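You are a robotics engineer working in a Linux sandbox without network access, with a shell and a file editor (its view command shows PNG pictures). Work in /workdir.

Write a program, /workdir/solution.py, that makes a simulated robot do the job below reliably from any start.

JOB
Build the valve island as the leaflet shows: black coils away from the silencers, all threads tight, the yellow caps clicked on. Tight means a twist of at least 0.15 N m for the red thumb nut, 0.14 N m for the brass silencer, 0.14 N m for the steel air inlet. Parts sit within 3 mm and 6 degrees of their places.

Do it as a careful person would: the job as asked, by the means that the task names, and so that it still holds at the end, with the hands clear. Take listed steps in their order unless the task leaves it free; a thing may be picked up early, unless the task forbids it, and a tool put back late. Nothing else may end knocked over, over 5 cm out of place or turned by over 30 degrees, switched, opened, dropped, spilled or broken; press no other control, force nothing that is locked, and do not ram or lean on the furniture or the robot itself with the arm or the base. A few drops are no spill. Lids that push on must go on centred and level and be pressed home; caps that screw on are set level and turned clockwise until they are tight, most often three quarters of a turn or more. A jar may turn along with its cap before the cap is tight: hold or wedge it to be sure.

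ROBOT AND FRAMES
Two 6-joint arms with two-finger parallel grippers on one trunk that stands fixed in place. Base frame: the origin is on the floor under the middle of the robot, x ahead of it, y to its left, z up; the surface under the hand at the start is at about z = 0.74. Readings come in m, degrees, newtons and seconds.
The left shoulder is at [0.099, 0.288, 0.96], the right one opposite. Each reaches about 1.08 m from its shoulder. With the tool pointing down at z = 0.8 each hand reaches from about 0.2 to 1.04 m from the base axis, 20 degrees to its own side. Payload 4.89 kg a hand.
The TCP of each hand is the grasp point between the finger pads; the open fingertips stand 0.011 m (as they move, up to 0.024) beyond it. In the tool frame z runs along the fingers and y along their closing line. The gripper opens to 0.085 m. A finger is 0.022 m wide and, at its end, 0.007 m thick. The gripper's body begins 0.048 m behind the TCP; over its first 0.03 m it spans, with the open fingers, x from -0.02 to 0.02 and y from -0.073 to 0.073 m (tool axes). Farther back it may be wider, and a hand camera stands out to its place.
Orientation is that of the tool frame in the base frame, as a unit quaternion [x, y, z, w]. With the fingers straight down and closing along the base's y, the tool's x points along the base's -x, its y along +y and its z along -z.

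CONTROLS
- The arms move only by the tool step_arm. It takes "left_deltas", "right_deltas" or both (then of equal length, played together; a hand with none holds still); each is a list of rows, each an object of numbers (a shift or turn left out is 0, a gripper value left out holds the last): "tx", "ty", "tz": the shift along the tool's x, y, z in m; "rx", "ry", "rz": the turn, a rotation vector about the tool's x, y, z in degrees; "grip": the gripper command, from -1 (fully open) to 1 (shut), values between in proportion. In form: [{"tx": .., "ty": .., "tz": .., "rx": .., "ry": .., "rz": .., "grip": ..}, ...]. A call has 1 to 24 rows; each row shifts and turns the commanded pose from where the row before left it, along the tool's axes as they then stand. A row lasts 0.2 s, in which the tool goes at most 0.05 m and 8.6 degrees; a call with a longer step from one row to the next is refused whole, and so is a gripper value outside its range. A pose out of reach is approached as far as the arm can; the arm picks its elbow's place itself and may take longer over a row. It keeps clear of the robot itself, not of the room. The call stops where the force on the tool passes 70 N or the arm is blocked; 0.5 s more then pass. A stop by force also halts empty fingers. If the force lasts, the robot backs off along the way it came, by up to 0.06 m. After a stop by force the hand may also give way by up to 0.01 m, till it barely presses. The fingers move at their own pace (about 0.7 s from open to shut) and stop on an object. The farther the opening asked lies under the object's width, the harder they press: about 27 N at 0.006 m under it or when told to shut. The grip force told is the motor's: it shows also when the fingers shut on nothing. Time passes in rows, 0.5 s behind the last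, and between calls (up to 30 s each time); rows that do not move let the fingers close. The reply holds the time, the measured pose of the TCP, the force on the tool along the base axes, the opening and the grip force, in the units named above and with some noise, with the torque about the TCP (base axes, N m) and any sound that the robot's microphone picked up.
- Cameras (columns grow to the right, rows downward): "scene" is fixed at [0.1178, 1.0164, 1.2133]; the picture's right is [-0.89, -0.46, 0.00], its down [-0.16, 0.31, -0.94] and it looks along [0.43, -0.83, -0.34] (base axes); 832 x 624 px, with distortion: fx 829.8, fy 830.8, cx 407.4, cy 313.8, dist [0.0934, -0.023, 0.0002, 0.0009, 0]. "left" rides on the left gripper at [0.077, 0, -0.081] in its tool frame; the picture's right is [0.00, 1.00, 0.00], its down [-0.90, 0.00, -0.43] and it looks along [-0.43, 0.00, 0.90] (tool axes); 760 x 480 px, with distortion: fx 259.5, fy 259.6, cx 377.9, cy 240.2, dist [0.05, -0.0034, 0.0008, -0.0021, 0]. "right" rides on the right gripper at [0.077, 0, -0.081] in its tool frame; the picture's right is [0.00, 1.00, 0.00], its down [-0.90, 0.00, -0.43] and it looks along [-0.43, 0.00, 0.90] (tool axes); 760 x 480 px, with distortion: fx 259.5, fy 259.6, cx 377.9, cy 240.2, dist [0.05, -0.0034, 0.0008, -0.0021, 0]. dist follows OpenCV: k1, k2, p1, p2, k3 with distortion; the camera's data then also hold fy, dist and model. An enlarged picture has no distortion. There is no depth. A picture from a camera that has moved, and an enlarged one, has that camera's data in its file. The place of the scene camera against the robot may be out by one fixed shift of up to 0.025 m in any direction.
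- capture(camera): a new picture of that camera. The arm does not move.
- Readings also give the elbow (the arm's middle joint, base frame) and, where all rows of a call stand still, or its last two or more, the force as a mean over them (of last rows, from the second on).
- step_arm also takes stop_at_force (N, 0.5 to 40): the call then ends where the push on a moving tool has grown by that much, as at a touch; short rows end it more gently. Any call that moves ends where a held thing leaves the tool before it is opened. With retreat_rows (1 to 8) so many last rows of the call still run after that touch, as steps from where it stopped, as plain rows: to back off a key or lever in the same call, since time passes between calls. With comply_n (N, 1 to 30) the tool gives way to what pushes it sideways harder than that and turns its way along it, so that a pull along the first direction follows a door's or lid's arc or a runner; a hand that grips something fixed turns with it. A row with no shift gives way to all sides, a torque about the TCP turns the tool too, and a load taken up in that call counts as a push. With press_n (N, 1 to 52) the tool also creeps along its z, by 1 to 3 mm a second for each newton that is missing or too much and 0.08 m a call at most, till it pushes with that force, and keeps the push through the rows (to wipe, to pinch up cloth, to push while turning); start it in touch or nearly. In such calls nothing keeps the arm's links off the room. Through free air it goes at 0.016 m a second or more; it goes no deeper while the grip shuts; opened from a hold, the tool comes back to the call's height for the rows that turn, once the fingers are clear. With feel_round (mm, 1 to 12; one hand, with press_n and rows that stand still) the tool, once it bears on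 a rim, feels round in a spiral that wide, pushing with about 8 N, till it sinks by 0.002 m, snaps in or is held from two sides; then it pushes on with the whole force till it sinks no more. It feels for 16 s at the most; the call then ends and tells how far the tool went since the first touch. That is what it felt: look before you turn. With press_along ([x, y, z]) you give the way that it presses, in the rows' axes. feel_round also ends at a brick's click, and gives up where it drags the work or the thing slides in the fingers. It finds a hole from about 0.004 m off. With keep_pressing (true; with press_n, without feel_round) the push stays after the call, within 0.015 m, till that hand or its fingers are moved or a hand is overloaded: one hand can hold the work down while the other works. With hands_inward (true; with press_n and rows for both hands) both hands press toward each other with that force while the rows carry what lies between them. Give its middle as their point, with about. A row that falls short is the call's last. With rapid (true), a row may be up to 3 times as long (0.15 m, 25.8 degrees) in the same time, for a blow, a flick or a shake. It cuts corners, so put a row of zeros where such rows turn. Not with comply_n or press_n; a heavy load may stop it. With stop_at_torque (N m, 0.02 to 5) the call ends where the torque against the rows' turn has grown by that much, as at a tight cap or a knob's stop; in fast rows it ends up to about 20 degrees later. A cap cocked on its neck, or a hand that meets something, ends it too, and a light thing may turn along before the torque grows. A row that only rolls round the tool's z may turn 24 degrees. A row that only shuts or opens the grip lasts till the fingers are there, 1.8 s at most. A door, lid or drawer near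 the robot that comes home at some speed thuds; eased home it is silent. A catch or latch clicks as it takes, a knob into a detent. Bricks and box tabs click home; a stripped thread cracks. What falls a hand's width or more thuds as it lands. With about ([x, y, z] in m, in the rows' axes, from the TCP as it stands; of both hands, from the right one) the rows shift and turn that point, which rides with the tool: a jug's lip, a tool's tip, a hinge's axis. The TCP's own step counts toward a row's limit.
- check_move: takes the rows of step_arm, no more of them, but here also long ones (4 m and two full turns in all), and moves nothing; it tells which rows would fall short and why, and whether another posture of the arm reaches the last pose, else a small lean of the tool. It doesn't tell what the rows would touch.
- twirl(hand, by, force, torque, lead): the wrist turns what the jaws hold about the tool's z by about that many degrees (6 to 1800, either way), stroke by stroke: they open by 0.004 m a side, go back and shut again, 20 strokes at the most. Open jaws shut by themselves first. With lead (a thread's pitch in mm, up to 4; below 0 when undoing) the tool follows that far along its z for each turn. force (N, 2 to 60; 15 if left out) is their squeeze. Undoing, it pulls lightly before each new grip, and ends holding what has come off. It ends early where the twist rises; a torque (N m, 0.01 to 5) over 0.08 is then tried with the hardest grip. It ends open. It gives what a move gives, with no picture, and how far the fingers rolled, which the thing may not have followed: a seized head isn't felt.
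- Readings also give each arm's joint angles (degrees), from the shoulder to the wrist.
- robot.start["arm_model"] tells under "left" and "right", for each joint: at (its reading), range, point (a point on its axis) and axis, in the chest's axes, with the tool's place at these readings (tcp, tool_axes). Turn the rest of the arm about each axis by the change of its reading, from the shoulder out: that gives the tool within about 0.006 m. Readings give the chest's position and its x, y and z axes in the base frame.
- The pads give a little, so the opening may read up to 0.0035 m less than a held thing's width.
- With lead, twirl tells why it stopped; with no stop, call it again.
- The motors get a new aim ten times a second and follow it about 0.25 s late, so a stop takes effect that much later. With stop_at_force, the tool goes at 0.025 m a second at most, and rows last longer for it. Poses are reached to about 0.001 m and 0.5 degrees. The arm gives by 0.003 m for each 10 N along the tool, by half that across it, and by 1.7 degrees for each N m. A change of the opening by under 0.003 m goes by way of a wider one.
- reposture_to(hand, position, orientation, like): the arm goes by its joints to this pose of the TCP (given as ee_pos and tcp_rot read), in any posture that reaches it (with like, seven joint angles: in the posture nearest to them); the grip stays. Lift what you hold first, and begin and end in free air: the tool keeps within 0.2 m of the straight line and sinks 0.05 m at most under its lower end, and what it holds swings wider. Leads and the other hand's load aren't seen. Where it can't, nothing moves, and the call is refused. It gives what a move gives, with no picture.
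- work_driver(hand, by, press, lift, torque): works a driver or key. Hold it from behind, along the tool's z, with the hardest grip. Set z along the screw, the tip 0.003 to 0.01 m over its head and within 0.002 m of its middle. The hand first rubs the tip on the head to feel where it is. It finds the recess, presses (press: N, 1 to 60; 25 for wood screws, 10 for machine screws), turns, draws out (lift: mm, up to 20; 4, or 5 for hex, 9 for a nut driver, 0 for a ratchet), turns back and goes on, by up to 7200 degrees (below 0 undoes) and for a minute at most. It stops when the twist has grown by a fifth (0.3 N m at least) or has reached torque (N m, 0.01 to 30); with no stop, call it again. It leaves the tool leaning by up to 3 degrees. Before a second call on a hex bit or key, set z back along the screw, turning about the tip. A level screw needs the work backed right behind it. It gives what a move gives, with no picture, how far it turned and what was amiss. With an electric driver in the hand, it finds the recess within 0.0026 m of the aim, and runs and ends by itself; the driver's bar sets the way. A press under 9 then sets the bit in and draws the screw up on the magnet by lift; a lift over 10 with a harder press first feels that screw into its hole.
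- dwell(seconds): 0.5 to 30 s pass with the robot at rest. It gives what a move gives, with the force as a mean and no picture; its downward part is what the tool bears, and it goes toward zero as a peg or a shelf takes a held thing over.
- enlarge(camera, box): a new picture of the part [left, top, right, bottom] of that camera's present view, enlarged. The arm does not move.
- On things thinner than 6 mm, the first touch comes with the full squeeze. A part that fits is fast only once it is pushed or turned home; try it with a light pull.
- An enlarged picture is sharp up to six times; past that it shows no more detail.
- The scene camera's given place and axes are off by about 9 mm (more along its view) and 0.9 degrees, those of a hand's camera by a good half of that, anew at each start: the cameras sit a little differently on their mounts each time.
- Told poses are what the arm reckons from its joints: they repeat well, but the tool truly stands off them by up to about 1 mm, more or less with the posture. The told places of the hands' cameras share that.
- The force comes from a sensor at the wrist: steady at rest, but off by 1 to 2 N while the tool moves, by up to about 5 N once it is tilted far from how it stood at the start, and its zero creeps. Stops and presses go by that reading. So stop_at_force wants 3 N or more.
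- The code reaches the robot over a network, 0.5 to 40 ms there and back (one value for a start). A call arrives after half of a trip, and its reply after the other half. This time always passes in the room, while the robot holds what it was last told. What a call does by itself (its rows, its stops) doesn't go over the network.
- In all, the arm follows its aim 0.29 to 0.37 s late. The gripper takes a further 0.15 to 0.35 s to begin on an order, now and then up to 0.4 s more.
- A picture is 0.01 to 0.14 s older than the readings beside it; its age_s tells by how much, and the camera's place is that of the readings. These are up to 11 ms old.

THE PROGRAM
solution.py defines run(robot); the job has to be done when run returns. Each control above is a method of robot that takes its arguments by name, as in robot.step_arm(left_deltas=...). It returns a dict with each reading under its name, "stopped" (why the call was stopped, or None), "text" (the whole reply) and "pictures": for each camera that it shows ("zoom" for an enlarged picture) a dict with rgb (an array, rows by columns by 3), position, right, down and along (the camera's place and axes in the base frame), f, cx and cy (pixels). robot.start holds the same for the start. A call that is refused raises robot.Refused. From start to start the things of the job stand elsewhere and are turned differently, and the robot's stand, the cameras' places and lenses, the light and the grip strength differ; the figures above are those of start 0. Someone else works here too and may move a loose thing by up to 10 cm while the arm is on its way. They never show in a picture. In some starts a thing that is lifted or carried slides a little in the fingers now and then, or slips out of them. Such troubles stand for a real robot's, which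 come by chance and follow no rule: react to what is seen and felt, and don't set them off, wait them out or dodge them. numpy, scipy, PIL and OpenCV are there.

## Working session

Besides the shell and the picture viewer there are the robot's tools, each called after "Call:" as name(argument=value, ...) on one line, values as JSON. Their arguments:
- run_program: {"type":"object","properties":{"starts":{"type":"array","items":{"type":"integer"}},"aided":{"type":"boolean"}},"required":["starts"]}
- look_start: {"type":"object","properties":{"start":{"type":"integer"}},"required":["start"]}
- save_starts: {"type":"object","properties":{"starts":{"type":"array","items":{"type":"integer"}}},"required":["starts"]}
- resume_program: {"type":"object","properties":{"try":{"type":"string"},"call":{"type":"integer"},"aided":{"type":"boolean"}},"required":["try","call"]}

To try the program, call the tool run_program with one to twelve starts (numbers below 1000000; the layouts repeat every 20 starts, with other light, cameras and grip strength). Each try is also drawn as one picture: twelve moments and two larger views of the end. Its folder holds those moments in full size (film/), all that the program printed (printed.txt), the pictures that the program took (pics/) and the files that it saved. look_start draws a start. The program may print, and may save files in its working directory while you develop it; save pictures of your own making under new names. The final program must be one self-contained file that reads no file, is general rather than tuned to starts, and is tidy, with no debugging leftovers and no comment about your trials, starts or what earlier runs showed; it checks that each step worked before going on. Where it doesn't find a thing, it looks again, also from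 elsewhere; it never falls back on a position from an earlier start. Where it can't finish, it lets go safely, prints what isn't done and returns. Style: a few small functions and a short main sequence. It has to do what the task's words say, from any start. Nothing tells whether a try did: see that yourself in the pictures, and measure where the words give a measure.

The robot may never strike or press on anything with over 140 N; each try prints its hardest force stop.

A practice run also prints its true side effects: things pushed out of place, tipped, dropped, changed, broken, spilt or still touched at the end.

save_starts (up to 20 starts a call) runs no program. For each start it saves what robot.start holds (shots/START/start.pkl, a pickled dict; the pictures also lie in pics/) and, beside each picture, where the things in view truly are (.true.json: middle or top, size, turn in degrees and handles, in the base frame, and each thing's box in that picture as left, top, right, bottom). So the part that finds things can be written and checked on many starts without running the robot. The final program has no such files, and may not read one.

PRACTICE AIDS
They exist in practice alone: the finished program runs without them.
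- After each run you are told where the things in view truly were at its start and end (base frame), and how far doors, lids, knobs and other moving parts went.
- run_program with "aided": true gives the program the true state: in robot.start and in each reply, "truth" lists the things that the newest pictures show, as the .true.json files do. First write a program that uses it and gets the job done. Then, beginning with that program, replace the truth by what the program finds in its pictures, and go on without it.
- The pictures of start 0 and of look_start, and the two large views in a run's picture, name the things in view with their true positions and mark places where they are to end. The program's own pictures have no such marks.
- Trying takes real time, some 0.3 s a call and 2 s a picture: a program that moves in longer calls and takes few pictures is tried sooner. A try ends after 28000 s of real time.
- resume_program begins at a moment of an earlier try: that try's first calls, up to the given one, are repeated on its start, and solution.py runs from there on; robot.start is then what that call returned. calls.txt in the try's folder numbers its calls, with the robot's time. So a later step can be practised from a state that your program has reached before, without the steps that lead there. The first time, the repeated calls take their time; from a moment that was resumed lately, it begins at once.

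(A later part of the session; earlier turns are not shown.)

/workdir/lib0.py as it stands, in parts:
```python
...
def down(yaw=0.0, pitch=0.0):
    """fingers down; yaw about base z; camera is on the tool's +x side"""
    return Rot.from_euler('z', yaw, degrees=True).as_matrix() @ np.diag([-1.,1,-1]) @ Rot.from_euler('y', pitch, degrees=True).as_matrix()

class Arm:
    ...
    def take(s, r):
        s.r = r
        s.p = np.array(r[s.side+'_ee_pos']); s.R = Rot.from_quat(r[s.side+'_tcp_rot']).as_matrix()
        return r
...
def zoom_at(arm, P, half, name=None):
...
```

View /workdir/view/t.png

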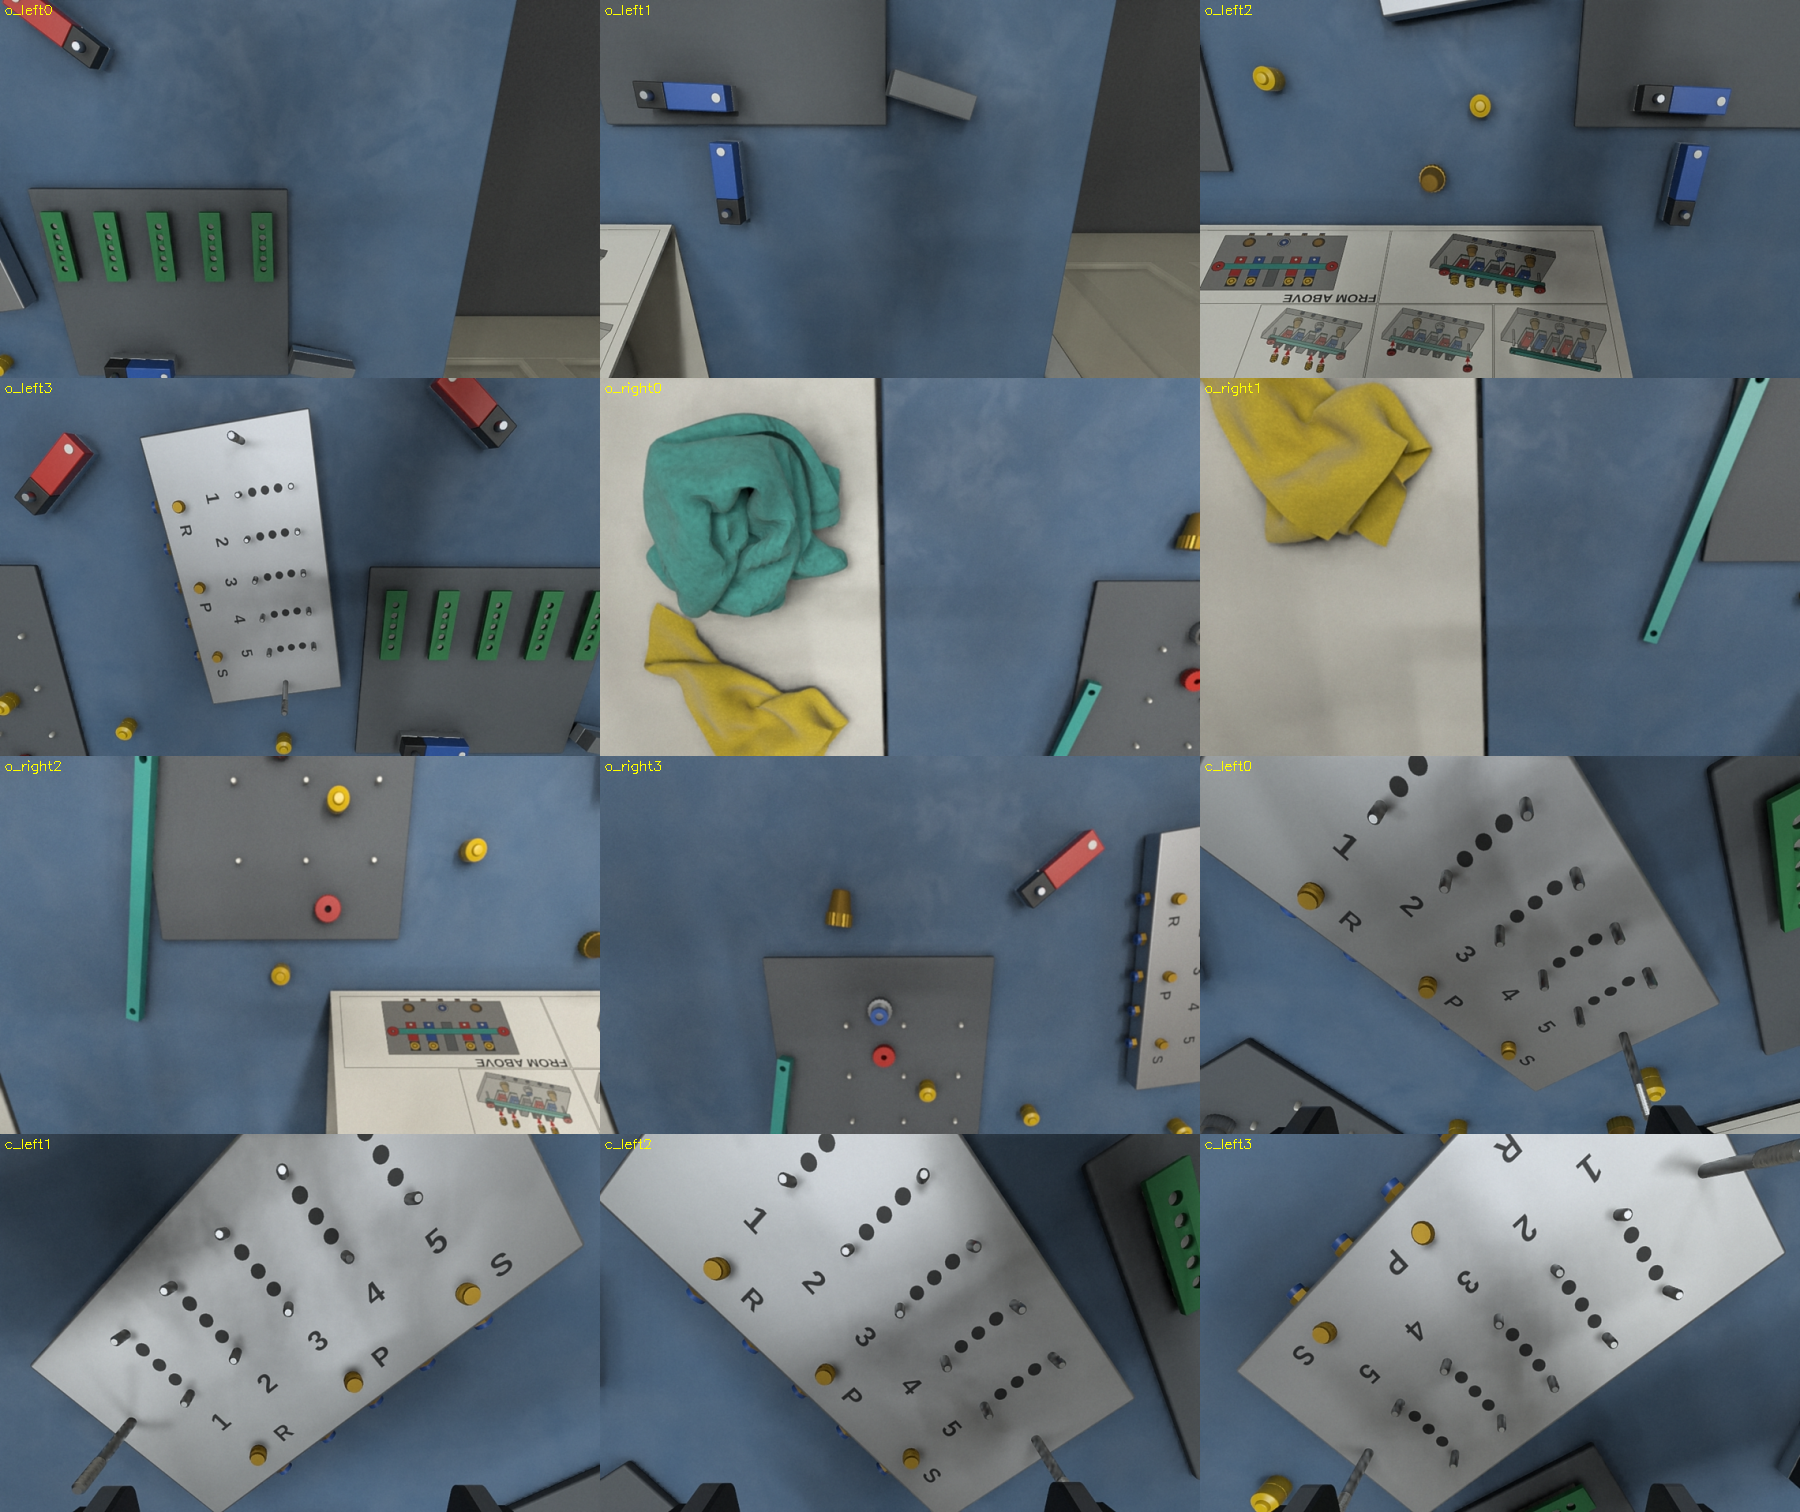

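```bash
cd /workdir
cat > dev.py <<'EOF'
import pickle, glob, json, numpy as np, cv2
from scipy.spatial.transform import Rotation as Rot
np.set_printoptions(precision=4, suppress=True, linewidth=170)
RUNS={int(d.split('start')[1]):d for d in glob.glob('/workdir/runs/00[67]_start*')}
def load(s,name): return pickle.load(open(f'{RUNS[s]}/{name}.pkl','rb'))
def truth(s):
    T={}
    for c in ['scene','right','left']:
        for t in json.load(open(f'/workdir/shots/{s%20}/pics/000_{c}.true.json'))['things']:
            T[(t['name'],tuple(t['centre']))]=t
    return list(T.values())
def grid(ims,cols):
    H=max(i.shape[0] for i in ims);W=max(i.shape[1] for i in ims)
    ims=[np.pad(i,((0,H-i.shape[0]+2),(0,W-i.shape[1]+2),(0,0))) for i in ims]
    while len(ims)%cols: ims.append(np.zeros_like(ims[0]))
    return np.vstack([np.hstack(ims[i:i+cols]) for i in range(0,len(ims),cols)])
def show(ims,cols,name='t'): cv2.imwrite(f'/workdir/view/{name}.png',grid([np.clip(i,0,255).astype(np.uint8) for i in ims],cols)[:,:,::-1])
EOF
cat > geo.py <<'EOF'
from dev import *
from scipy.optimize import least_squares
def dots(pic):
    g=cv2.GaussianBlur(pic['rgb'].astype(np.float32).mean(2),(0,0),0.8)
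    bg=cv2.morphologyEx(g,cv2.MORPH_CLOSE,cv2.getStructuringElement(cv2.MORPH_ELLIPSE,(41,41)))
    q=g/np.maximum(bg,1)
    cs,_=cv2.findContours((q<0.62).astype(np.uint8),cv2.RETR_LIST,cv2.CHAIN_APPROX_NONE)
    out=[]
    for c in cs:
        if 15<len(c)<120:
            e=cv2.fitEllipse(c); a=cv2.contourArea(c)
            m=cv2.moments(c)
            if abs(a/(np.pi*e[1][0]*e[1][1]/4)-1)<0.03 and min(e[1])/max(e[1])>0.5: out.append((m['m10']/m['m00'],m['m01']/m['m00'],max(e[1])+1))
    return np.array(out)
def back(pic,uv,z):
    d=pic['along']+np.outer((uv[:,0]-pic['cx'])/pic['f'],pic['right'])+np.outer((uv[:,1]-pic['cy'])/pic['f'],pic['down'])
    return pic['position']+d*((z-pic['position'][2])/d[:,2])[:,None]
if __name__=='__main__':
  for s in [0,7]:
    m=[t for t in truth(s) if 'manifold' in t['name']][0]
    Rm=Rot.from_euler('z',m['yaw'],degrees=True).as_matrix()
    for i in [1,2,3]:
        pic=load(s,f'c_left{i}'); d=dots(pic)
        P=(back(pic,d[:,:2],0.77)-m['centre'])@Rm*1000
        P=P[np.lexsort((P[:,1],np.round(P[:,0]/36)))]
        print(s,i,len(d),np.round(P[:,:2],1).tolist())
  pic=load(0,'c_left2'); print({k:v for k,v in pic.items() if k not in('rgb','r')})
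  for i in range(4):
    pic=load(0,f'c_left{i}'); p,R=pic['tcp']
    print(R.T@(pic['position']-p), R.T@pic['right'], R.T@pic['along'])
EOF
python3 geo.py
```

```text
0 1 15 [[-74.2, 21.8], [-74.3, 33.0], [-74.2, 44.4], [-37.1, 21.5], [-37.1, 32.7], [-37.1, 44.2], [-0.1, 21.2], [-0.0, 32.5], [0.0, 43.9], [37.1, 8.6], [36.9, 21.0], [37.0, 32.2], [37.1, 43.6], [73.9, 20.7], [74.0, 31.9]]
0 2 17 [[-80.0, 16.4], [-79.9, 27.6], [-42.8, 16.2], [-42.8, 27.4], [-42.7, 38.9], [-42.7, 50.9], [-43.0, 51.6], [-5.9, 16.0], [-5.8, 27.2], [-5.7, 38.5], [-3.3, 51.2], [30.9, 15.7], [31.0, 26.9], [31.1, 38.3], [67.6, 15.5], [67.7, 26.7], [67.7, 38.0]]
0 3 15 [[-74.2, 10.6], [-74.1, 21.7], [-74.0, 33.0], [-37.3, 10.3], [-37.2, 21.4], [-37.1, 32.8], [-0.3, 10.0], [-0.2, 21.2], [-0.2, 32.5], [36.7, 9.8], [36.7, 21.0], [36.7, 32.3], [73.8, 9.6], [73.7, 20.7], [73.8, 32.1]]
7 1 22 [[-73.0, 2.6], [-72.0, 14.0], [-72.0, 24.6], [-72.0, 35.5], [-36.9, 1.3], [-36.8, 2.5], [-36.8, 14.0], [-36.8, 24.7], [-36.8, 35.6], [-36.9, 47.0], [-37.0, 47.4], [-1.5, 14.1], [-1.5, 24.8], [-1.6, 35.7], [-0.6, 47.0], [0.8, 47.5], [33.9, 14.1], [33.9, 24.9], [33.8, 35.7], [69.4, 14.1], [69.3, 24.9], [69.3, 35.7]]
7 2 17 [[-69.6, 13.6], [-69.6, 24.4], [-69.7, 35.4], [-34.4, 4.3], [-34.7, 5.6], [-34.2, 13.7], [-34.2, 24.5], [-34.2, 35.4], [1.2, 13.8], [1.1, 24.5], [1.1, 35.4], [36.5, 13.8], [36.5, 24.5], [36.6, 35.4], [71.8, 13.8], [71.9, 24.5], [71.9, 35.5]]
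7 3 22 [[-69.5, 16.4], [-69.5, 27.1], [-69.5, 38.0], [-33.9, 16.3], [-34.0, 27.1], [-34.0, 38.0], [0.3, 6.8], [1.5, 16.3], [1.5, 27.1], [1.4, 38.0], [36.7, 6.9], [36.8, 8.1], [36.8, 16.4], [36.8, 27.1], [36.8, 37.9], [29.5, 205.9], [29.2, 206.1], [73.1, 6.8], [74.5, 8.1], [72.0, 16.4], [71.9, 27.0], [72.0, 37.8]]
{'position': array([0.477 , 0.1594, 0.9706]), 'right': array([ 0.5342,  0.8453, -0.0027]), 'down': array([ 0.7638, -0.4813,  0.4302]), 'along': array([ 0.3624, -0.2319, -0.9028]), 'f': 492.1, 'cx': 381.5, 'cy': 343.3, 'age_s': 0.026, 'tcp': (array([0.5423, 0.1175, 0.889 ]), array([[-0.8442,  0.536 , -0.0006],
       [ 0.536 ,  0.8442, -0.0019],
       [-0.0006, -0.0019, -1.    ]]))}
[ 0.0775  0.0002 -0.0816] [ 0.0023  1.     -0.0004] [-0.4303  0.0014  0.9026]
[ 0.0772 -0.0005 -0.0812] [ 0.0008  1.     -0.    ] [-0.4318  0.0004  0.902 ]
[ 0.0775  0.0002 -0.0816] [0.0021 1.     0.0008] [-0.4297  0.0002  0.903 ]
[ 0.0767  0.0007 -0.0815] [ 0.0012  1.0001 -0.    ] [-0.4302  0.0007  0.9027]
```

```bash
cd /workdir; cat > geo2.py <<'EOF'
from dev import *
for s in [0,7]:
  S=pickle.load(open(f'shots/{s}/start.pkl','rb'))
  for side in ['left','right']:
    c=S['pictures'][side]; R0=Rot.from_quat(S[side+'_tcp_rot']).as_matrix(); p0=np.array(S[side+'_ee_pos'])
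    off=R0.T@(c['position']-p0); C0=R0.T@np.column_stack([c['right'],c['down'],c['along']])
    print(s,side,off)
    for n in ['o_%s0','o_%s1','o_%s2','c_%s0','c_%s1','c_%s2','c_%s3']:
        pic=load(s,n%side); p,R=pic['tcp']
        C=np.column_stack([pic['right'],pic['down'],pic['along']])
        print(n%side,p,(pic['position']-p-R@off)*1000, Rot.from_matrix(C@C0.T@R.T).as_rotvec(degrees=True))
EOF
python3 geo2.py
```

```text
0 left [ 0.0772  0.0007 -0.0816]
o_left0 [0.5004 0.4999 1.0803] [-0.1742 -0.3629 -0.089 ] [0.0163 0.0394 0.0226]
o_left1 [0.78   0.4998 1.0783] [-0.427  -0.4    -0.0081] [-0.011   0.0014  0.0068]
o_left2 [0.7793 0.1697 1.0793] [-0.491  -0.2727 -0.4639] [-0.0971 -0.0823 -0.012 ]
c_left0 [0.5061 0.1397 0.8933] [-0.5392 -0.2389 -0.0703] [ 0.0037 -0.0151  0.0235]
c_left1 [0.5013 0.1073 0.8908] [-1.0028  0.5829 -0.4426] [-0.0838  0.0571 -0.0692]
c_left2 [0.5423 0.1175 0.889 ] [-0.5461 -0.2253  0.0446] [-0.0255  0.0554  0.0032]
c_left3 [0.5329 0.1587 0.8901] [ 0.3187  0.4308 -0.088 ] [ 0.0002 -0.001  -0.0434]
0 right [ 0.0777 -0.0008 -0.0812]
o_right0 [ 0.5012 -0.4993  1.0804] [ 0.1754 -0.2249 -0.0135] [ 0.0068 -0.009  -0.0167]
o_right1 [ 0.7798 -0.5001  1.0795] [ 0.3126 -0.0626 -0.4674] [-0.0658 -0.0967 -0.0035]
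o_right2 [ 0.7795 -0.1699  1.0793] [-0.0246  0.1751  0.3865] [ 0.0121 -0.0655 -0.0397]
c_right0 [0.5074 0.1235 0.8937] [-0.9714  0.258   0.5024] [ 0.0386  0.048  -0.0362]
c_right1 [0.541  0.1138 0.8904] [ 0.4172 -0.9975  0.2004] [ 0.0144 -0.0362 -0.0337]
c_right2 [0.5358 0.1561 0.8912] [-0.8413  0.354  -0.1228] [-0.0232  0.0464  0.0033]
c_right3 [0.4936 0.1524 0.8892] [-1.6751 -0.839   0.1415] [-0.0658  0.0394  0.02  ]
7 left [ 0.076   0.0001 -0.0814]
o_left0 [0.4999 0.5002 1.08  ] [-0.175  -0.025   0.2057] [0.0507 0.0139 0.0017]
o_left1 [0.7795 0.4995 1.0789] [-0.1262  0.1     0.1967] [ 0.0404 -0.0856 -0.0208]
o_left2 [0.7808 0.1701 1.0782] [-0.363   0.0889 -0.151 ] [-0.0431 -0.0864  0.013 ]
c_left0 [0.592  0.0325 0.8922] [-0.1057  0.6362 -0.0564] [ 0.0414  0.0294 -0.0424]
c_left1 [ 0.5859 -0.0003  0.8902] [ 1.2394  0.7523 -0.1   ] [ 0.0865 -0.0657  0.0326]
c_left2 [0.627  0.0061 0.89  ] [-0.3127  0.3105  0.3558] [ 0.0711 -0.0088  0.0882]
c_left3 [0.6206 0.0479 0.8899] [ 0.1053 -0.7924 -0.1042] [ 0.058  -0.1853  0.0399]
7 right [ 0.0773  0.0008 -0.0812]
o_right0 [ 0.5005 -0.501   1.0805] [ 0.2749 -0.2254 -0.1056] [ 0.0765 -0.001  -0.0055]
o_right1 [ 0.7798 -0.5006  1.0787] [-0.034  -0.2052 -0.3024] [0.0791 0.0064 0.0454]
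o_right2 [ 0.7797 -0.1716  1.0815] [ 0.1987  0.0454 -0.1002] [ 0.0866  0.0309 -0.0566]
c_right0 [0.594  0.0156 0.8926] [0.1868 0.5754 0.1471] [ 0.047  -0.0102 -0.0085]
c_right1 [0.6217 0.0006 0.8902] [-0.8439  0.1716 -0.0141] [ 0.1034 -0.008  -0.0208]
c_right2 [0.6264 0.0428 0.8899] [0.4229 0.5257 0.2552] [ 0.0035 -0.0009  0.0872]
c_right3 [0.5842 0.0472 0.8897] [0.0832 1.5226 0.1222] [ 0.0629 -0.0614  0.0034]
```

```bash
cd /workdir; cat > geo3.py <<'EOF'
from dev import *
from geo import dots, back
from scipy.optimize import least_squares
from scipy.spatial import cKDTree
DOTS=np.array([[x*0.036,y*0.011,0] for x in range(-2,3) for y in (-1,0,1)])
def sub(pic,uv,d):
    g=pic['rgb'].astype(np.float32).mean(2); out=[]
    for (u,v),dd in zip(uv,d):
        r=int(dd*0.5+4); x0,y0=int(round(u))-r,int(round(v))-r
        if x0<0 or y0<0 or x0+2*r+1>g.shape[1] or y0+2*r+1>g.shape[0]: out.append((u,v)); continue
        w=g[y0:y0+2*r+1,x0:x0+2*r+1]; yy,xx=np.mgrid[:2*r+1,:2*r+1]; m=np.hypot(xx-r,yy-r)<=r
        lo,hi=w[r-1:r+2,r-1:r+2].mean(),np.percentile(w[m],85)
        k=np.clip((0.75-(w-lo)/(hi-lo))/0.5,0,1)*m
        out.append((x0+(k*xx).sum()/k.sum(),y0+(k*yy).sum()/k.sum()))
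    return np.array(out)
def calib(s,side,mode,verbose=False):
    m=[t for t in truth(s) if 'manifold' in t['name']][0]
    Rm=Rot.from_euler('z',m['yaw'],degrees=True).as_matrix(); c0=np.array(m['centre'][:2]+[0.77])+Rm@[0,0.0235,0]
    obs=[]
    for i in range(4):
        pic=load(s,f'c_{side}{i}'); d=dots(pic)
        P=((back(pic,d[:,:2],0.77)-c0)@Rm)
        best=None
        from itertools import product
        for a,b in product(range(len(P)),range(15)):
            sh=P[a]-DOTS[b]
            if np.linalg.norm(sh)>0.02: continue
            dist,idx=cKDTree(DOTS).query(P-sh); n=(dist<0.003)
            sc=len(set(idx[n]))-10*np.linalg.norm(sh)-dist[n].mean()*100
            if best is None or sc>best[0]: best=(sc,idx,n)
        _,idx,n=best
        obs.append((pic,sub(pic,d[n,:2],d[n,2]),DOTS[idx[n]]))
    pic=obs[2][0]; C0=pic['tcp'][1].T@np.column_stack([pic['right'],pic['down'],pic['along']])
    def res(x):
        out=[]
        for pic,uv,D in obs:
            C=np.column_stack([pic['right'],pic['down'],pic['along']]); Rt=C@C0.T
            p=pic['position'] if mode=='cam' else pic['tcp'][0]+Rt@[0.077,0,-0.081]
            p=p+Rt@x[:3]; C=C@Rot.from_rotvec(x[3:6]).as_matrix()
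            W=D@(Rot.from_euler('z',x[9]).as_matrix()@Rm).T+c0+x[6:9]
            q=(W-p)@C
            out.append(np.stack([q[:,0]/q[:,2]*pic['f']+pic['cx'],q[:,1]/q[:,2]*pic['f']+pic['cy']],1)-uv)
        return np.concatenate(out).ravel()
    r=least_squares(res,np.zeros(10),loss='soft_l1',f_scale=0.3,x_scale=0.01)
    e=res(r.x); 
    return r.x, np.median(np.abs(e))*1.48, Rm.T@r.x[6:9], obs, (c0+r.x[6:9], Rot.from_euler('z',r.x[9]).as_matrix()@Rm), C0
if __name__=='__main__':
  for s in sorted(RUNS)[:8]:
    for side in ['left','right']:
        o=''
        for mode in ['cam','tcp']:
            x,e,sh,*_=calib(s,side,mode)
            o+=f'{mode} {np.round(x[:3]*1e3,1)} {np.round(np.degrees(x[3:6]),2)} man {np.round(sh*1e3,1)} {np.degrees(x[9]):.2f} e={e:.2f} | '
        print(s,side[0],o)
EOF
python3 geo3.py
```

```text
0 l cam [-3.7 -0.   7.6] [-0.5   1.09 -0.33] man [-0.5  2.8 -1.9] 0.36 e=0.19 | tcp [-3.8  0.2  6.9] [-0.51  1.03 -0.27] man [-0.1  2.3 -1.7] 0.28 e=0.17 | 
0 r cam [2.  4.1 0.2] [ 0.4  -0.91  0.71] man [-0.4  2.1 -0.4] -0.86 e=0.29 | tcp [ 1.   2.6 -0.1] [ 0.63 -0.4   0.13] man [ 0.1  2.9 -0.8] -0.16 e=0.12 | 
2 l cam [-6.   2.4  6.8] [ 0.18 -0.61  0.53] man [-0.5  2.8 -1.1] -0.15 e=0.12 | tcp [-5.6  4.1  6.6] [ 0.01 -1.47  2.02] man [ 1.1  2.6 -1.2] -1.84 e=0.25 | 
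2 r cam [ 2.1  2.8 -9.1] [0.73 0.04 0.06] man [-0.2  1.5 -2.1] 0.01 e=0.09 | tcp [  2.6   2.8 -10.3] [0.58 0.01 0.18] man [-0.   2.7 -0.9] -0.07 e=0.09 | Traceback (most recent call last):
  File "/workdir/geo3.py", line 52, in <module>
    x,e,sh,*_=calib(s,side,mode)
              ~~~~~^^^^^^^^^^^^^
  File "/workdir/geo3.py", line 21, in calib
    pic=load(s,f'c_{side}{i}'); d=dots(pic)
                                  ~~~~^^^^^
  File "/workdir/geo.py", line 13, in dots
    if abs(a/(np.pi*e[1][0]*e[1][1]/4)-1)<0.03 and min(e[1])/max(e[1])>0.5: out.append((m['m10']/m['m00'],m['m01']/m['m00'],max(e[1])+1))
           ~^^~~~~~~~~~~~~~~~~~~~~~~~~
ZeroDivisionError: float division by zero
```

```bash
cd /workdir; sed -i 's|if abs(a/(np.pi\*e\[1\]\[0\]\*e\[1\]\[1\]/4)-1)<0.03|if min(e[1])>3 and abs(a/(np.pi*e[1][0]*e[1][1]/4)-1)<0.03|' geo.py; sed -i 's/sorted(RUNS)\[:8\]/sorted(RUNS)[:11]/' geo3.py; python3 geo3.py
```

```text
0 l cam [-3.7 -0.   7.6] [-0.5   1.09 -0.33] man [-0.5  2.8 -1.9] 0.36 e=0.19 | tcp [-3.8  0.2  6.9] [-0.51  1.03 -0.27] man [-0.1  2.3 -1.7] 0.28 e=0.17 | 
0 r cam [2.  4.1 0.2] [ 0.4  -0.91  0.71] man [-0.4  2.1 -0.4] -0.86 e=0.29 | tcp [ 1.   2.6 -0.1] [ 0.63 -0.4   0.13] man [ 0.1  2.9 -0.8] -0.16 e=0.12 | 
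2 l cam [-6.   2.4  6.8] [ 0.18 -0.61  0.53] man [-0.5  2.8 -1.1] -0.15 e=0.12 | tcp [-5.6  4.1  6.6] [ 0.01 -1.47  2.02] man [ 1.1  2.6 -1.2] -1.84 e=0.25 | 
2 r cam [ 2.1  2.8 -9.1] [0.73 0.04 0.06] man [-0.2  1.5 -2.1] 0.01 e=0.09 | tcp [  2.6   2.8 -10.3] [0.58 0.01 0.18] man [-0.   2.7 -0.9] -0.07 e=0.09 | 
3 l cam [-5.   1.4  4. ] [-0.3  -0.69  0.8 ] man [ 1.1  1.2 -1.7] -0.99 e=0.19 | tcp [-5.8  3.1  3.5] [-0.2  -1.53  2.22] man [ 1.1  1.8 -1.9] -2.62 e=0.25 | 
3 r cam [-5.3  4.7  0.8] [ 0.    0.14 -0.43] man [ 1.8  2.6 -2.2] 0.10 e=0.17 | tcp [-5.2  5.1  0.4] [-0.09 -0.17  0.1 ] man [ 1.1  2.2 -1.9] -0.52 e=0.21 | 
4 l cam [ 0.2 -0.4  8.2] [-0.45 -0.92  1.77] man [ 1.2  2.1 -1.8] -1.85 e=0.15 | tcp [-0.  -1.8  8. ] [-0.41 -0.25  0.46] man [ 0.3  2.6 -1.9] -0.38 e=0.18 | 
4 r cam [-3.6  0.2  4.7] [0.47 0.57 0.49] man [ 0.4  3.4 -2.4] -0.30 e=0.17 | tcp [-4.1  0.6  3.8] [0.52 0.35 1.05] man [-0.1  3.  -1.9] -0.93 e=0.27 | 
5 l cam [ 2.6 -1.9 -1.1] [-0.11  0.24 -0.57] man [-1.4  2.6 -2.3] 0.33 e=0.13 | tcp [ 2.9 -0.4 -0.7] [-0.2  -0.33  0.13] man [-0.3  2.5 -3.1] -0.56 e=0.12 | 
5 r cam [ 6.9  3.7 -7.6] [ 0.15 -1.05  2.1 ] man [ 0.3  1.7 -1. ] -2.42 e=0.38 | tcp [ 6.3  4.5 -8.4] [ 0.22 -1.38  2.44] man [ 0.7  2.7 -0.6] -2.86 e=0.38 | 
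6 l cam [-6.   1.  -0.1] [ 0.3   0.62 -0.48] man [-0.6  2.7 -1.6] 0.24 e=0.27 | tcp [-6.3  1.3 -0.1] [ 0.29  0.66 -0.78] man [-1.4  3.2 -1.9] 0.56 e=0.19 | 
6 r cam [ 2.2  0.7 -4.4] [ 0.33 -0.33  0.83] man [ 0.5  3.3 -1.9] -0.93 e=0.24 | tcp [ 2.4  0.1 -5.2] [ 0.28 -0.16  0.74] man [ 0.2  2.2 -1.1] -0.82 e=0.18 | 
7 l cam [-0.9  2.9 -1.5] [ 0.39 -0.14 -0.72] man [-0.3  3.  -2.7] 0.71 e=0.13 | tcp [-0.3  4.3 -2.1] [ 0.17 -0.71 -0.06] man [ 0.1  2.2 -2.3] -0.09 e=0.20 | 
7 r cam [ -0.7   3.2 -12.1] [ 0.14  0.08 -0.32] man [-2.4  2.4 -1. ] 0.21 e=0.09 | tcp [ -1.    4.8 -12.1] [ 0.21 -0.66  0.96] man [-0.7  2.7 -1.1] -1.30 e=0.13 | 
8 l cam [-4.3  7.9 -1.9] [ 0.13 -0.29  0.01] man [ 1.5  0.7 -3.1] -0.11 e=0.15 | tcp [-4.6  8.5 -3.6] [ 0.14 -0.69  1.12] man [ 1.3  1.1 -2. ] -1.32 e=0.22 | 
8 r cam [ 1.1  1.7 -2. ] [-0.18 -0.32 -0.1 ] man [ 0.6  2.5 -1.5] 0.03 e=0.09 | tcp [ 1.6  0.5 -1.9] [-0.34 -0.02 -0.27] man [ 0.3  1.8 -1.6] 0.28 e=0.22 | 
9 l cam [-67.9 -63.5  39. ] [20.97 16.63 14.92] man [ 8.9  3.9 -7.5] -2.67 e=3.29 | tcp [-68.5 -64.4  42.2] [20.81 16.19 16.53] man [ 8.9  3.5 -7.5] -4.38 e=3.37 | 
9 r cam [-0.7 -0.7  1.5] [ 0.17  0.1  -0.17] man [-0.9  3.9 -2.3] 0.29 e=0.10 | tcp [-0.7 -1.2  1. ] [ 0.19  0.21 -0.26] man [-0.6  2.9 -2.3] 0.41 e=0.10 | 
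10 l cam [-1.6  6.2  1.4] [-0.19  0.24  0.54] man [ 0.4  1.6 -1.6] -0.58 e=0.20 | tcp [-2.2  5.7  0.5] [-0.12  0.4   0.75] man [-0.1  2.2 -1.4] -0.75 e=0.13 | 
10 r cam [-1.  -4.2  4.8] [-0.29  0.41 -0.61] man [ 0.5  2.4 -1.6] 0.60 e=0.15 | tcp [-1.1 -4.7  5.2] [-0.36  0.36 -0.13] man [ 0.1  2.1 -2.1] 0.10 e=0.27 | 
11 l cam [ 4.2 -1.1 -6.7] [-0.42 -0.32  0.76] man [ 0.2  1.8 -1. ] -0.16 e=0.06 | tcp [ 4.4 -1.7 -6.3] [-0.47 -0.06  0.47] man [ 0.   2.2 -1.8] 0.20 e=0.10 | 
11 r cam [1.9 1.  1.2] [-0.33 -0.57  0.31] man [ 1.6  2.7 -1.4] -0.88 e=0.18 | tcp [1.3 1.3 1.8] [-0.29 -0.62  0.46] man [ 1.   2.7 -2.3] -1.05 e=0.22 | 
```

```bash
cd /workdir
cat lib0.py > solution.py; cat >> solution.py <<'EOF'
def run(robot):
    L, R = Arm(robot,'left'), Arm(robot,'right')
    man = [t for t in robot.start['truth'] if 'manifold' in t['name']][0]
    M = np.array(man['centre'][:2]+[0.768])+Rot.from_euler('z',man['yaw'],degrees=True).apply([0,0.026,0])
    R.go([0.45,-0.5,1.08], down(0))
    A=L; log=[]
    cp, cR = A.p.copy(), A.R.copy()
    def go(p,Rr):
        nonlocal cp,cR
        A.p,A.R=cp,cR
        r=A.go(p,Rr); cp,cR=np.array(p),Rr
        p1=A.p.copy()
        A.take(robot.step_arm(left_deltas=[{},{}]))
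        pic=zoom_at(A,M,0.085); pic['cmd']=(cp,cR); pic['first']=p1; pic['r']={k:v for k,v in A.r.items() if k not in('pictures','truth')}
        log.append(pic)
    P=M+[0,0,0.11]
    for yaw in (0,-45,-90,-135,-90,0,45,90,135,0): go(P,down(yaw))
    for d in ([0.02,0,0],[0.04,0,0],[-0.02,0,0],[-0.04,0,0],[0,0.03,0],[0,0.06,0],[0,-0.03,0],[0,-0.06,0],[0,0,-0.02],[0,0,0.02],[0,0,0.05],[0,0,0.1],[0,0,0]): go(P+d,down(0))
    for pitch in (-20,20): go(M-down(0,pitch)[:,2]*0.11,down(0,pitch))
    pickle.dump((M,man,log),open('log.pkl','wb'))
EOF
```

```text
(no output)
```

Call:
run_program(starts=[7], aided=true)

```text
start 7: the program ran to its end; ended at 66 s after 76 calls; force stops 0; side effects: none; picture: runs/008_start7/film.png
truly, at the start (base frame, m): valve manifold middle [0.603, 0.024, 0.785], turned -88.0 degrees; green gasket middle [0.565, 0.42, 0.759], turned -90.0 degrees; blue vacuum valve middle [0.769, 0.474, 0.759], turned -19.0 degrees; green gasket middle [0.565, 0.37, 0.759], turned -90.0 degrees; red blow-off valve middle [0.37, 0.229, 0.759], turned 87.0 degrees; green gasket middle [0.565, 0.32, 0.759], turned -90.0 degrees; grey blanking block middle [0.713, 0.255, 0.763], turned -60.0 degrees; green gasket middle [0.565, 0.27, 0.759], turned -90.0 degrees; blue vacuum valve middle [0.756, 0.379, 0.759], turned 162.0 degrees; green gasket middle [0.565, 0.22, 0.759], turned -90.0 degrees; red blow-off valve middle [0.732, -0.076, 0.759], turned 51.0 degrees; teal clamp bar middle [0.64, -0.332, 0.754], turned 0.0 degrees; yellow signal cap middle [0.479, 0.099, 0.752], turned 96.0 degrees; yellow signal cap middle [0.703, -0.383, 0.752], turned 138.0 degrees; yellow signal cap middle [0.611, -0.389, 0.752], turned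 68.0 degrees; yellow signal cap middle [0.55, -0.441, 0.752], turned 28.0 degrees
truly, at the end (base frame, m): valve manifold middle [0.603, 0.024, 0.785], turned -88.0 degrees; green gasket middle [0.565, 0.42, 0.759], turned -90.0 degrees; blue vacuum valve middle [0.769, 0.474, 0.759], turned -19.0 degrees; green gasket middle [0.565, 0.37, 0.759], turned -90.0 degrees; red blow-off valve middle [0.37, 0.229, 0.759], turned 87.0 degrees; green gasket middle [0.565, 0.32, 0.759], turned -90.0 degrees; grey blanking block middle [0.713, 0.255, 0.763], turned -60.0 degrees; green gasket middle [0.565, 0.27, 0.759], turned -90.0 degrees; blue vacuum valve middle [0.756, 0.379, 0.759], turned 162.0 degrees; green gasket middle [0.565, 0.22, 0.759], turned -90.0 degrees; red blow-off valve middle [0.732, -0.076, 0.759], turned 51.0 degrees; teal clamp bar middle [0.64, -0.332, 0.754], turned 0.0 degrees; yellow signal cap middle [0.479, 0.099, 0.752], turned 96.0 degrees; yellow signal cap middle [0.703, -0.383, 0.752], turned 138.0 degrees; yellow signal cap middle [0.611, -0.389, 0.752], turned 68.0 degrees; yellow signal cap middle [0.55, -0.441, 0.752], turned 28.0 degrees
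```

```bash
cd /workdir; cat > geo4.py <<'EOF'
from dev import *
from geo import dots, back
from geo3 import sub, DOTS
from scipy.optimize import least_squares
from scipy.spatial import cKDTree
from itertools import product
import sys
M,man,log=pickle.load(open(sys.argv[1]+'/log.pkl','rb'))
Rm=Rot.from_euler('z',man['yaw'],degrees=True).as_matrix()
obs=[]
for pic in log:
    d=dots(pic); P=((back(pic,d[:,:2],0.768)-M)@Rm); best=None
    for a,b in product(range(len(P)),range(15)):
        sh=P[a]-DOTS[b]
        if np.linalg.norm(sh)>0.012: continue
        dist,idx=cKDTree(DOTS).query(P-sh); n=(dist<0.002)
        sc=len(set(idx[n]))-100*np.linalg.norm(sh)-dist[n].mean()*100
        if best is None or sc>best[0]: best=(sc,idx,n)
    _,idx,n=best
    obs.append((pic,sub(pic,d[n,:2],d[n,2]),DOTS[idx[n]]))
cam=lambda pic:np.column_stack([pic['right'],pic['down'],pic['along']])
C0=Rot.from_matrix([o[0]['tcp'][1].T@cam(o[0]) for o in obs]).mean().as_matrix()
def one(x,o,mode,dp=np.zeros(3)):
    pic,uv,D=o; C=cam(pic); Rt=C@C0.T
    p={'cam':pic['position'],'tcp':pic['tcp'][0]+Rt@[0.077,0,-0.081],'cmd':pic['cmd'][0]+Rt@[0.077,0,-0.081]}[mode]
    p=p+Rt@x[:3]+dp; C=C@Rot.from_rotvec(x[3:6]).as_matrix()
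    q=(D@(Rot.from_euler('z',x[9]).as_matrix()@Rm).T+M+x[6:9]-p)@C
    return (np.stack([q[:,0]/q[:,2]*pic['f']+pic['cx'],q[:,1]/q[:,2]*pic['f']+pic['cy']],1)-uv).ravel()
out={}
for mode in ['cam','tcp','cmd']:
    x=least_squares(lambda x:np.concatenate([one(x,o,mode) for o in obs]),np.zeros(10),loss='soft_l1',f_scale=0.3,x_scale=0.01).x
    print(mode,x[:3]*1e3,np.degrees(x[3:6]),x[6:9]*1e3,np.degrees(x[9]))
    out[mode]=[least_squares(lambda dp:one(x,o,mode,dp),np.zeros(3),loss='soft_l1',f_scale=0.2,x_scale=0.01) for o in obs]
f=lambda v:' '.join(f'{a:5.2f}' for a in v*1e3)
for i,o in enumerate(obs):
    pic=o[0]
    print(i,len(o[1]),'|'.join(f(out[m][i].x) for m in out),f'e {np.std(out["tcp"][i].fun):.2f}','told-cmd',f(pic['tcp'][0]-pic['cmd'][0]),'settle',f(pic['tcp'][0]-pic['first']),np.round(Rot.from_matrix(cam(pic)@C0.T@pic['cmd'][1].T).as_rotvec(degrees=True),2))
EOF
python3 geo4.py runs/008_start7
```

```text
cam [-1.1089  3.8799 -2.2722] [ 0.4112 -0.5279 -0.0538] [0.3385 0.1767 0.2044] -0.04064457596021389
tcp [-1.4798  3.639  -2.8538] [ 0.5059 -0.4994 -0.1503] [-0.3022 -0.0944  0.081 ] 0.06403263544946815
cmd [-1.1973  3.7041 -2.5492] [ 0.3997 -0.4935 -0.1714] [ 0.0786  0.0789 -0.5248] 0.07141607168480427
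0 15  0.11  0.15  0.06|-0.10 -0.07 -0.04|-0.18  0.11 -0.18 e 0.07 told-cmd -0.38  0.09  0.30 settle  0.20  0.40  0.30 [-0.01  0.01 -0.  ]
1 15 -0.11  0.16  0.12| 0.02 -0.11 -0.00|-0.18  0.15 -0.10 e 0.16 told-cmd -0.48  0.09  0.40 settle  0.00  0.00  0.00 [-0.    0.09 -0.  ]
2 15 -0.15  0.04  0.46| 0.08 -0.07  0.18|-0.11  0.16  0.13 e 0.12 told-cmd -0.48 -0.01  0.50 settle  0.00  0.00  0.10 [0.07 0.16 0.25]
3 15  0.15  0.03  0.34| 0.15  0.11  0.24| 0.03 -0.01  0.25 e 0.17 told-cmd -0.48 -0.41  0.50 settle  0.00 -0.30  0.00 [0.22 0.15 0.14]
4 15  0.14  0.30  0.52| 0.04  0.24  0.30|-0.15  0.07  0.26 e 0.11 told-cmd -0.48 -0.41  0.50 settle  0.00  0.00  0.00 [ 0.03  0.17 -0.14]
5 15  0.12 -0.09  0.10|-0.06  0.18  0.04|-0.34 -0.24  0.10 e 0.07 told-cmd -0.58 -0.51  0.50 settle  0.00  0.00  0.00 [-0.04 -0.08 -0.05]
6 15  0.14  0.04 -0.14|-0.14  0.12  0.08|-0.32 -0.43  0.29 e 0.10 told-cmd -0.58 -0.61  0.70 settle  0.00  0.00  0.10 [ 0.05 -0.11 -0.04]
7 15  0.06  0.04 -0.17|-0.01  0.01  0.15|-0.03 -0.18  0.11 e 0.10 told-cmd -0.48 -0.31  0.50 settle  0.00  0.00  0.00 [ 0.15 -0.05  0.03]
8 15 -0.15  0.02  0.01| 0.02  0.05  0.00| 0.01 -0.08  0.10 e 0.10 told-cmd -0.48 -0.31  0.60 settle  0.00  0.00  0.00 [ 0.12  0.02 -0.15]
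9 15  0.00 -0.02  0.00| 0.21  0.01 -0.09| 0.63  0.19  0.07 e 0.08 told-cmd  0.12  0.09  0.60 settle  0.10  0.00  0.20 [-0.06 -0.14  0.09]
10 15 -0.03  0.12 -0.24| 0.07 -0.03 -0.08| 0.08  0.06  0.12 e 0.08 told-cmd -0.28 -0.01  0.60 settle -0.20  0.00  0.00 [-0.08 -0.13  0.1 ]
11 15  0.13  0.16  0.22|-0.17  0.04 -0.14| 0.05  0.54 -0.61 e 0.08 told-cmd -0.08  0.39 -0.10 settle  0.10  0.20  0.00 [-0.08 -0.14  0.1 ]
12 15 -0.01 -0.02  0.12|-0.13 -0.21  0.05| 0.19  0.46 -0.23 e 0.15 told-cmd  0.02  0.59  0.20 settle  0.40  0.00  0.10 [-0.08 -0.12  0.12]
13 12 -0.07 -0.04  0.09| 0.04  0.02 -0.04| 0.45 -0.01 -0.26 e 0.15 told-cmd  0.12 -0.11  0.30 settle -0.10 -0.10  0.20 [-0.07 -0.14  0.1 ]
14 15 -0.01 -0.04 -0.12|-0.16 -0.14 -0.22| 0.15 -0.15 -0.37 e 0.07 told-cmd  0.02 -0.11  0.30 settle -0.20 -0.40  0.00 [-0.07 -0.14  0.08]
15 15  0.01  0.05 -0.03| 0.20  0.03 -0.06| 0.40 -0.19 -0.60 e 0.08 told-cmd -0.08 -0.31 -0.10 settle  0.00  0.20 -0.30 [-0.08 -0.14  0.08]
16 15 -0.27 -0.11  0.04| 0.18  0.03  0.07| 0.41  0.31 -0.47 e 0.06 told-cmd -0.08  0.19 -0.10 settle  0.00  0.50  0.20 [-0.06 -0.14  0.09]
17 15 -0.15 -0.05  0.01|-0.05 -0.04  0.03| 0.09  0.04 -0.31 e 0.05 told-cmd -0.18 -0.01  0.10 settle  0.00  0.20  0.20 [-0.07 -0.13  0.09]
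18 15 -0.15 -0.23 -0.02| 0.04 -0.18 -0.01|-0.11  0.00 -0.36 e 0.13 told-cmd -0.48  0.09  0.10 settle -0.10 -0.30 -0.50 [-0.06 -0.15  0.1 ]
19 15  0.02  0.03 -0.01| 0.06 -0.04 -0.00| 0.04 -0.05  0.06 e 0.07 told-cmd -0.28 -0.11  0.50 settle  0.10 -0.20  0.40 [-0.08 -0.14  0.1 ]
20 15 -0.00  0.00  0.05|-0.23  0.16  0.16| 0.40 -0.15 -0.08 e 0.09 told-cmd  0.42 -0.41  0.20 settle  0.10 -0.10  0.00 [-0.07 -0.14  0.11]
21 15 -0.05 -0.02  0.01| 0.01 -0.08 -0.10|-0.06  0.01 -0.54 e 0.09 told-cmd -0.18 -0.01  0.00 settle -0.20  0.10 -0.20 [-0.07 -0.13  0.09]
22 15  0.06  0.03  0.14| 0.07  0.05  0.15|-0.12 -0.07  0.31 e 0.07 told-cmd -0.48 -0.21  0.60 settle -0.10  0.00  0.20 [-0.06 -0.14  0.08]
23 10  0.01 -0.02 -0.05| 0.04 -0.04 -0.30| 0.43  0.14  0.44 e 0.06 told-cmd  0.14  0.09  1.23 settle -0.20  0.00 -0.10 [-0.12 -0.11  0.04]
24 15 -0.01 -0.03 -0.08|-0.07  0.05  0.12| 0.09 -0.17  0.03 e 0.10 told-cmd -0.21 -0.31  0.33 settle  0.30  0.20 -0.80 [-0.15  0.03  0.07]
```

```bash
cd /workdir
cat > mos.py <<'EOF'
from dev import *
import sys
def proj(pic,P):
    d=P-pic['position']; z=d@pic['along']
    return (d@pic['right']/z*pic['f']+pic['cx']).astype(np.float32),(d@pic['down']/z*pic['f']+pic['cy']).astype(np.float32)
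def mosaic(s,res=0.0014):
    X,Y=np.meshgrid(np.arange(1.02,0.32,-res),np.arange(0.68,-0.62,-res),indexing='ij')
    P=np.stack([X,Y,X*0+0.755],-1); out=np.zeros(P.shape,np.uint8); best=np.full(X.shape,9.)
    for side in ['left','right']:
        for i in range(4):
            pic=load(s,f'o_{side}{i}'); u,v=proj(pic,P); d=np.linalg.norm((P-pic['position']-[0.08,0,0])[...,:2],axis=-1)
            ok=(u>0)&(u<758)&(v>0)&(v<478)&(d<best)
            out[ok]=cv2.remap(cv2.GaussianBlur(pic['rgb'],(0,0),0.6),u,v,cv2.INTER_LINEAR)[ok]; best[ok]=d[ok]
    cv2.putText(out,str(s),(5,25),0,0.8,(255,255,0),2)
    return out
if __name__=='__main__': show([mosaic(int(s)) for s in sys.argv[1:]],2)
EOF
python3 mos.py 4 5 7 8 11 16
```

```text
(no output)
```

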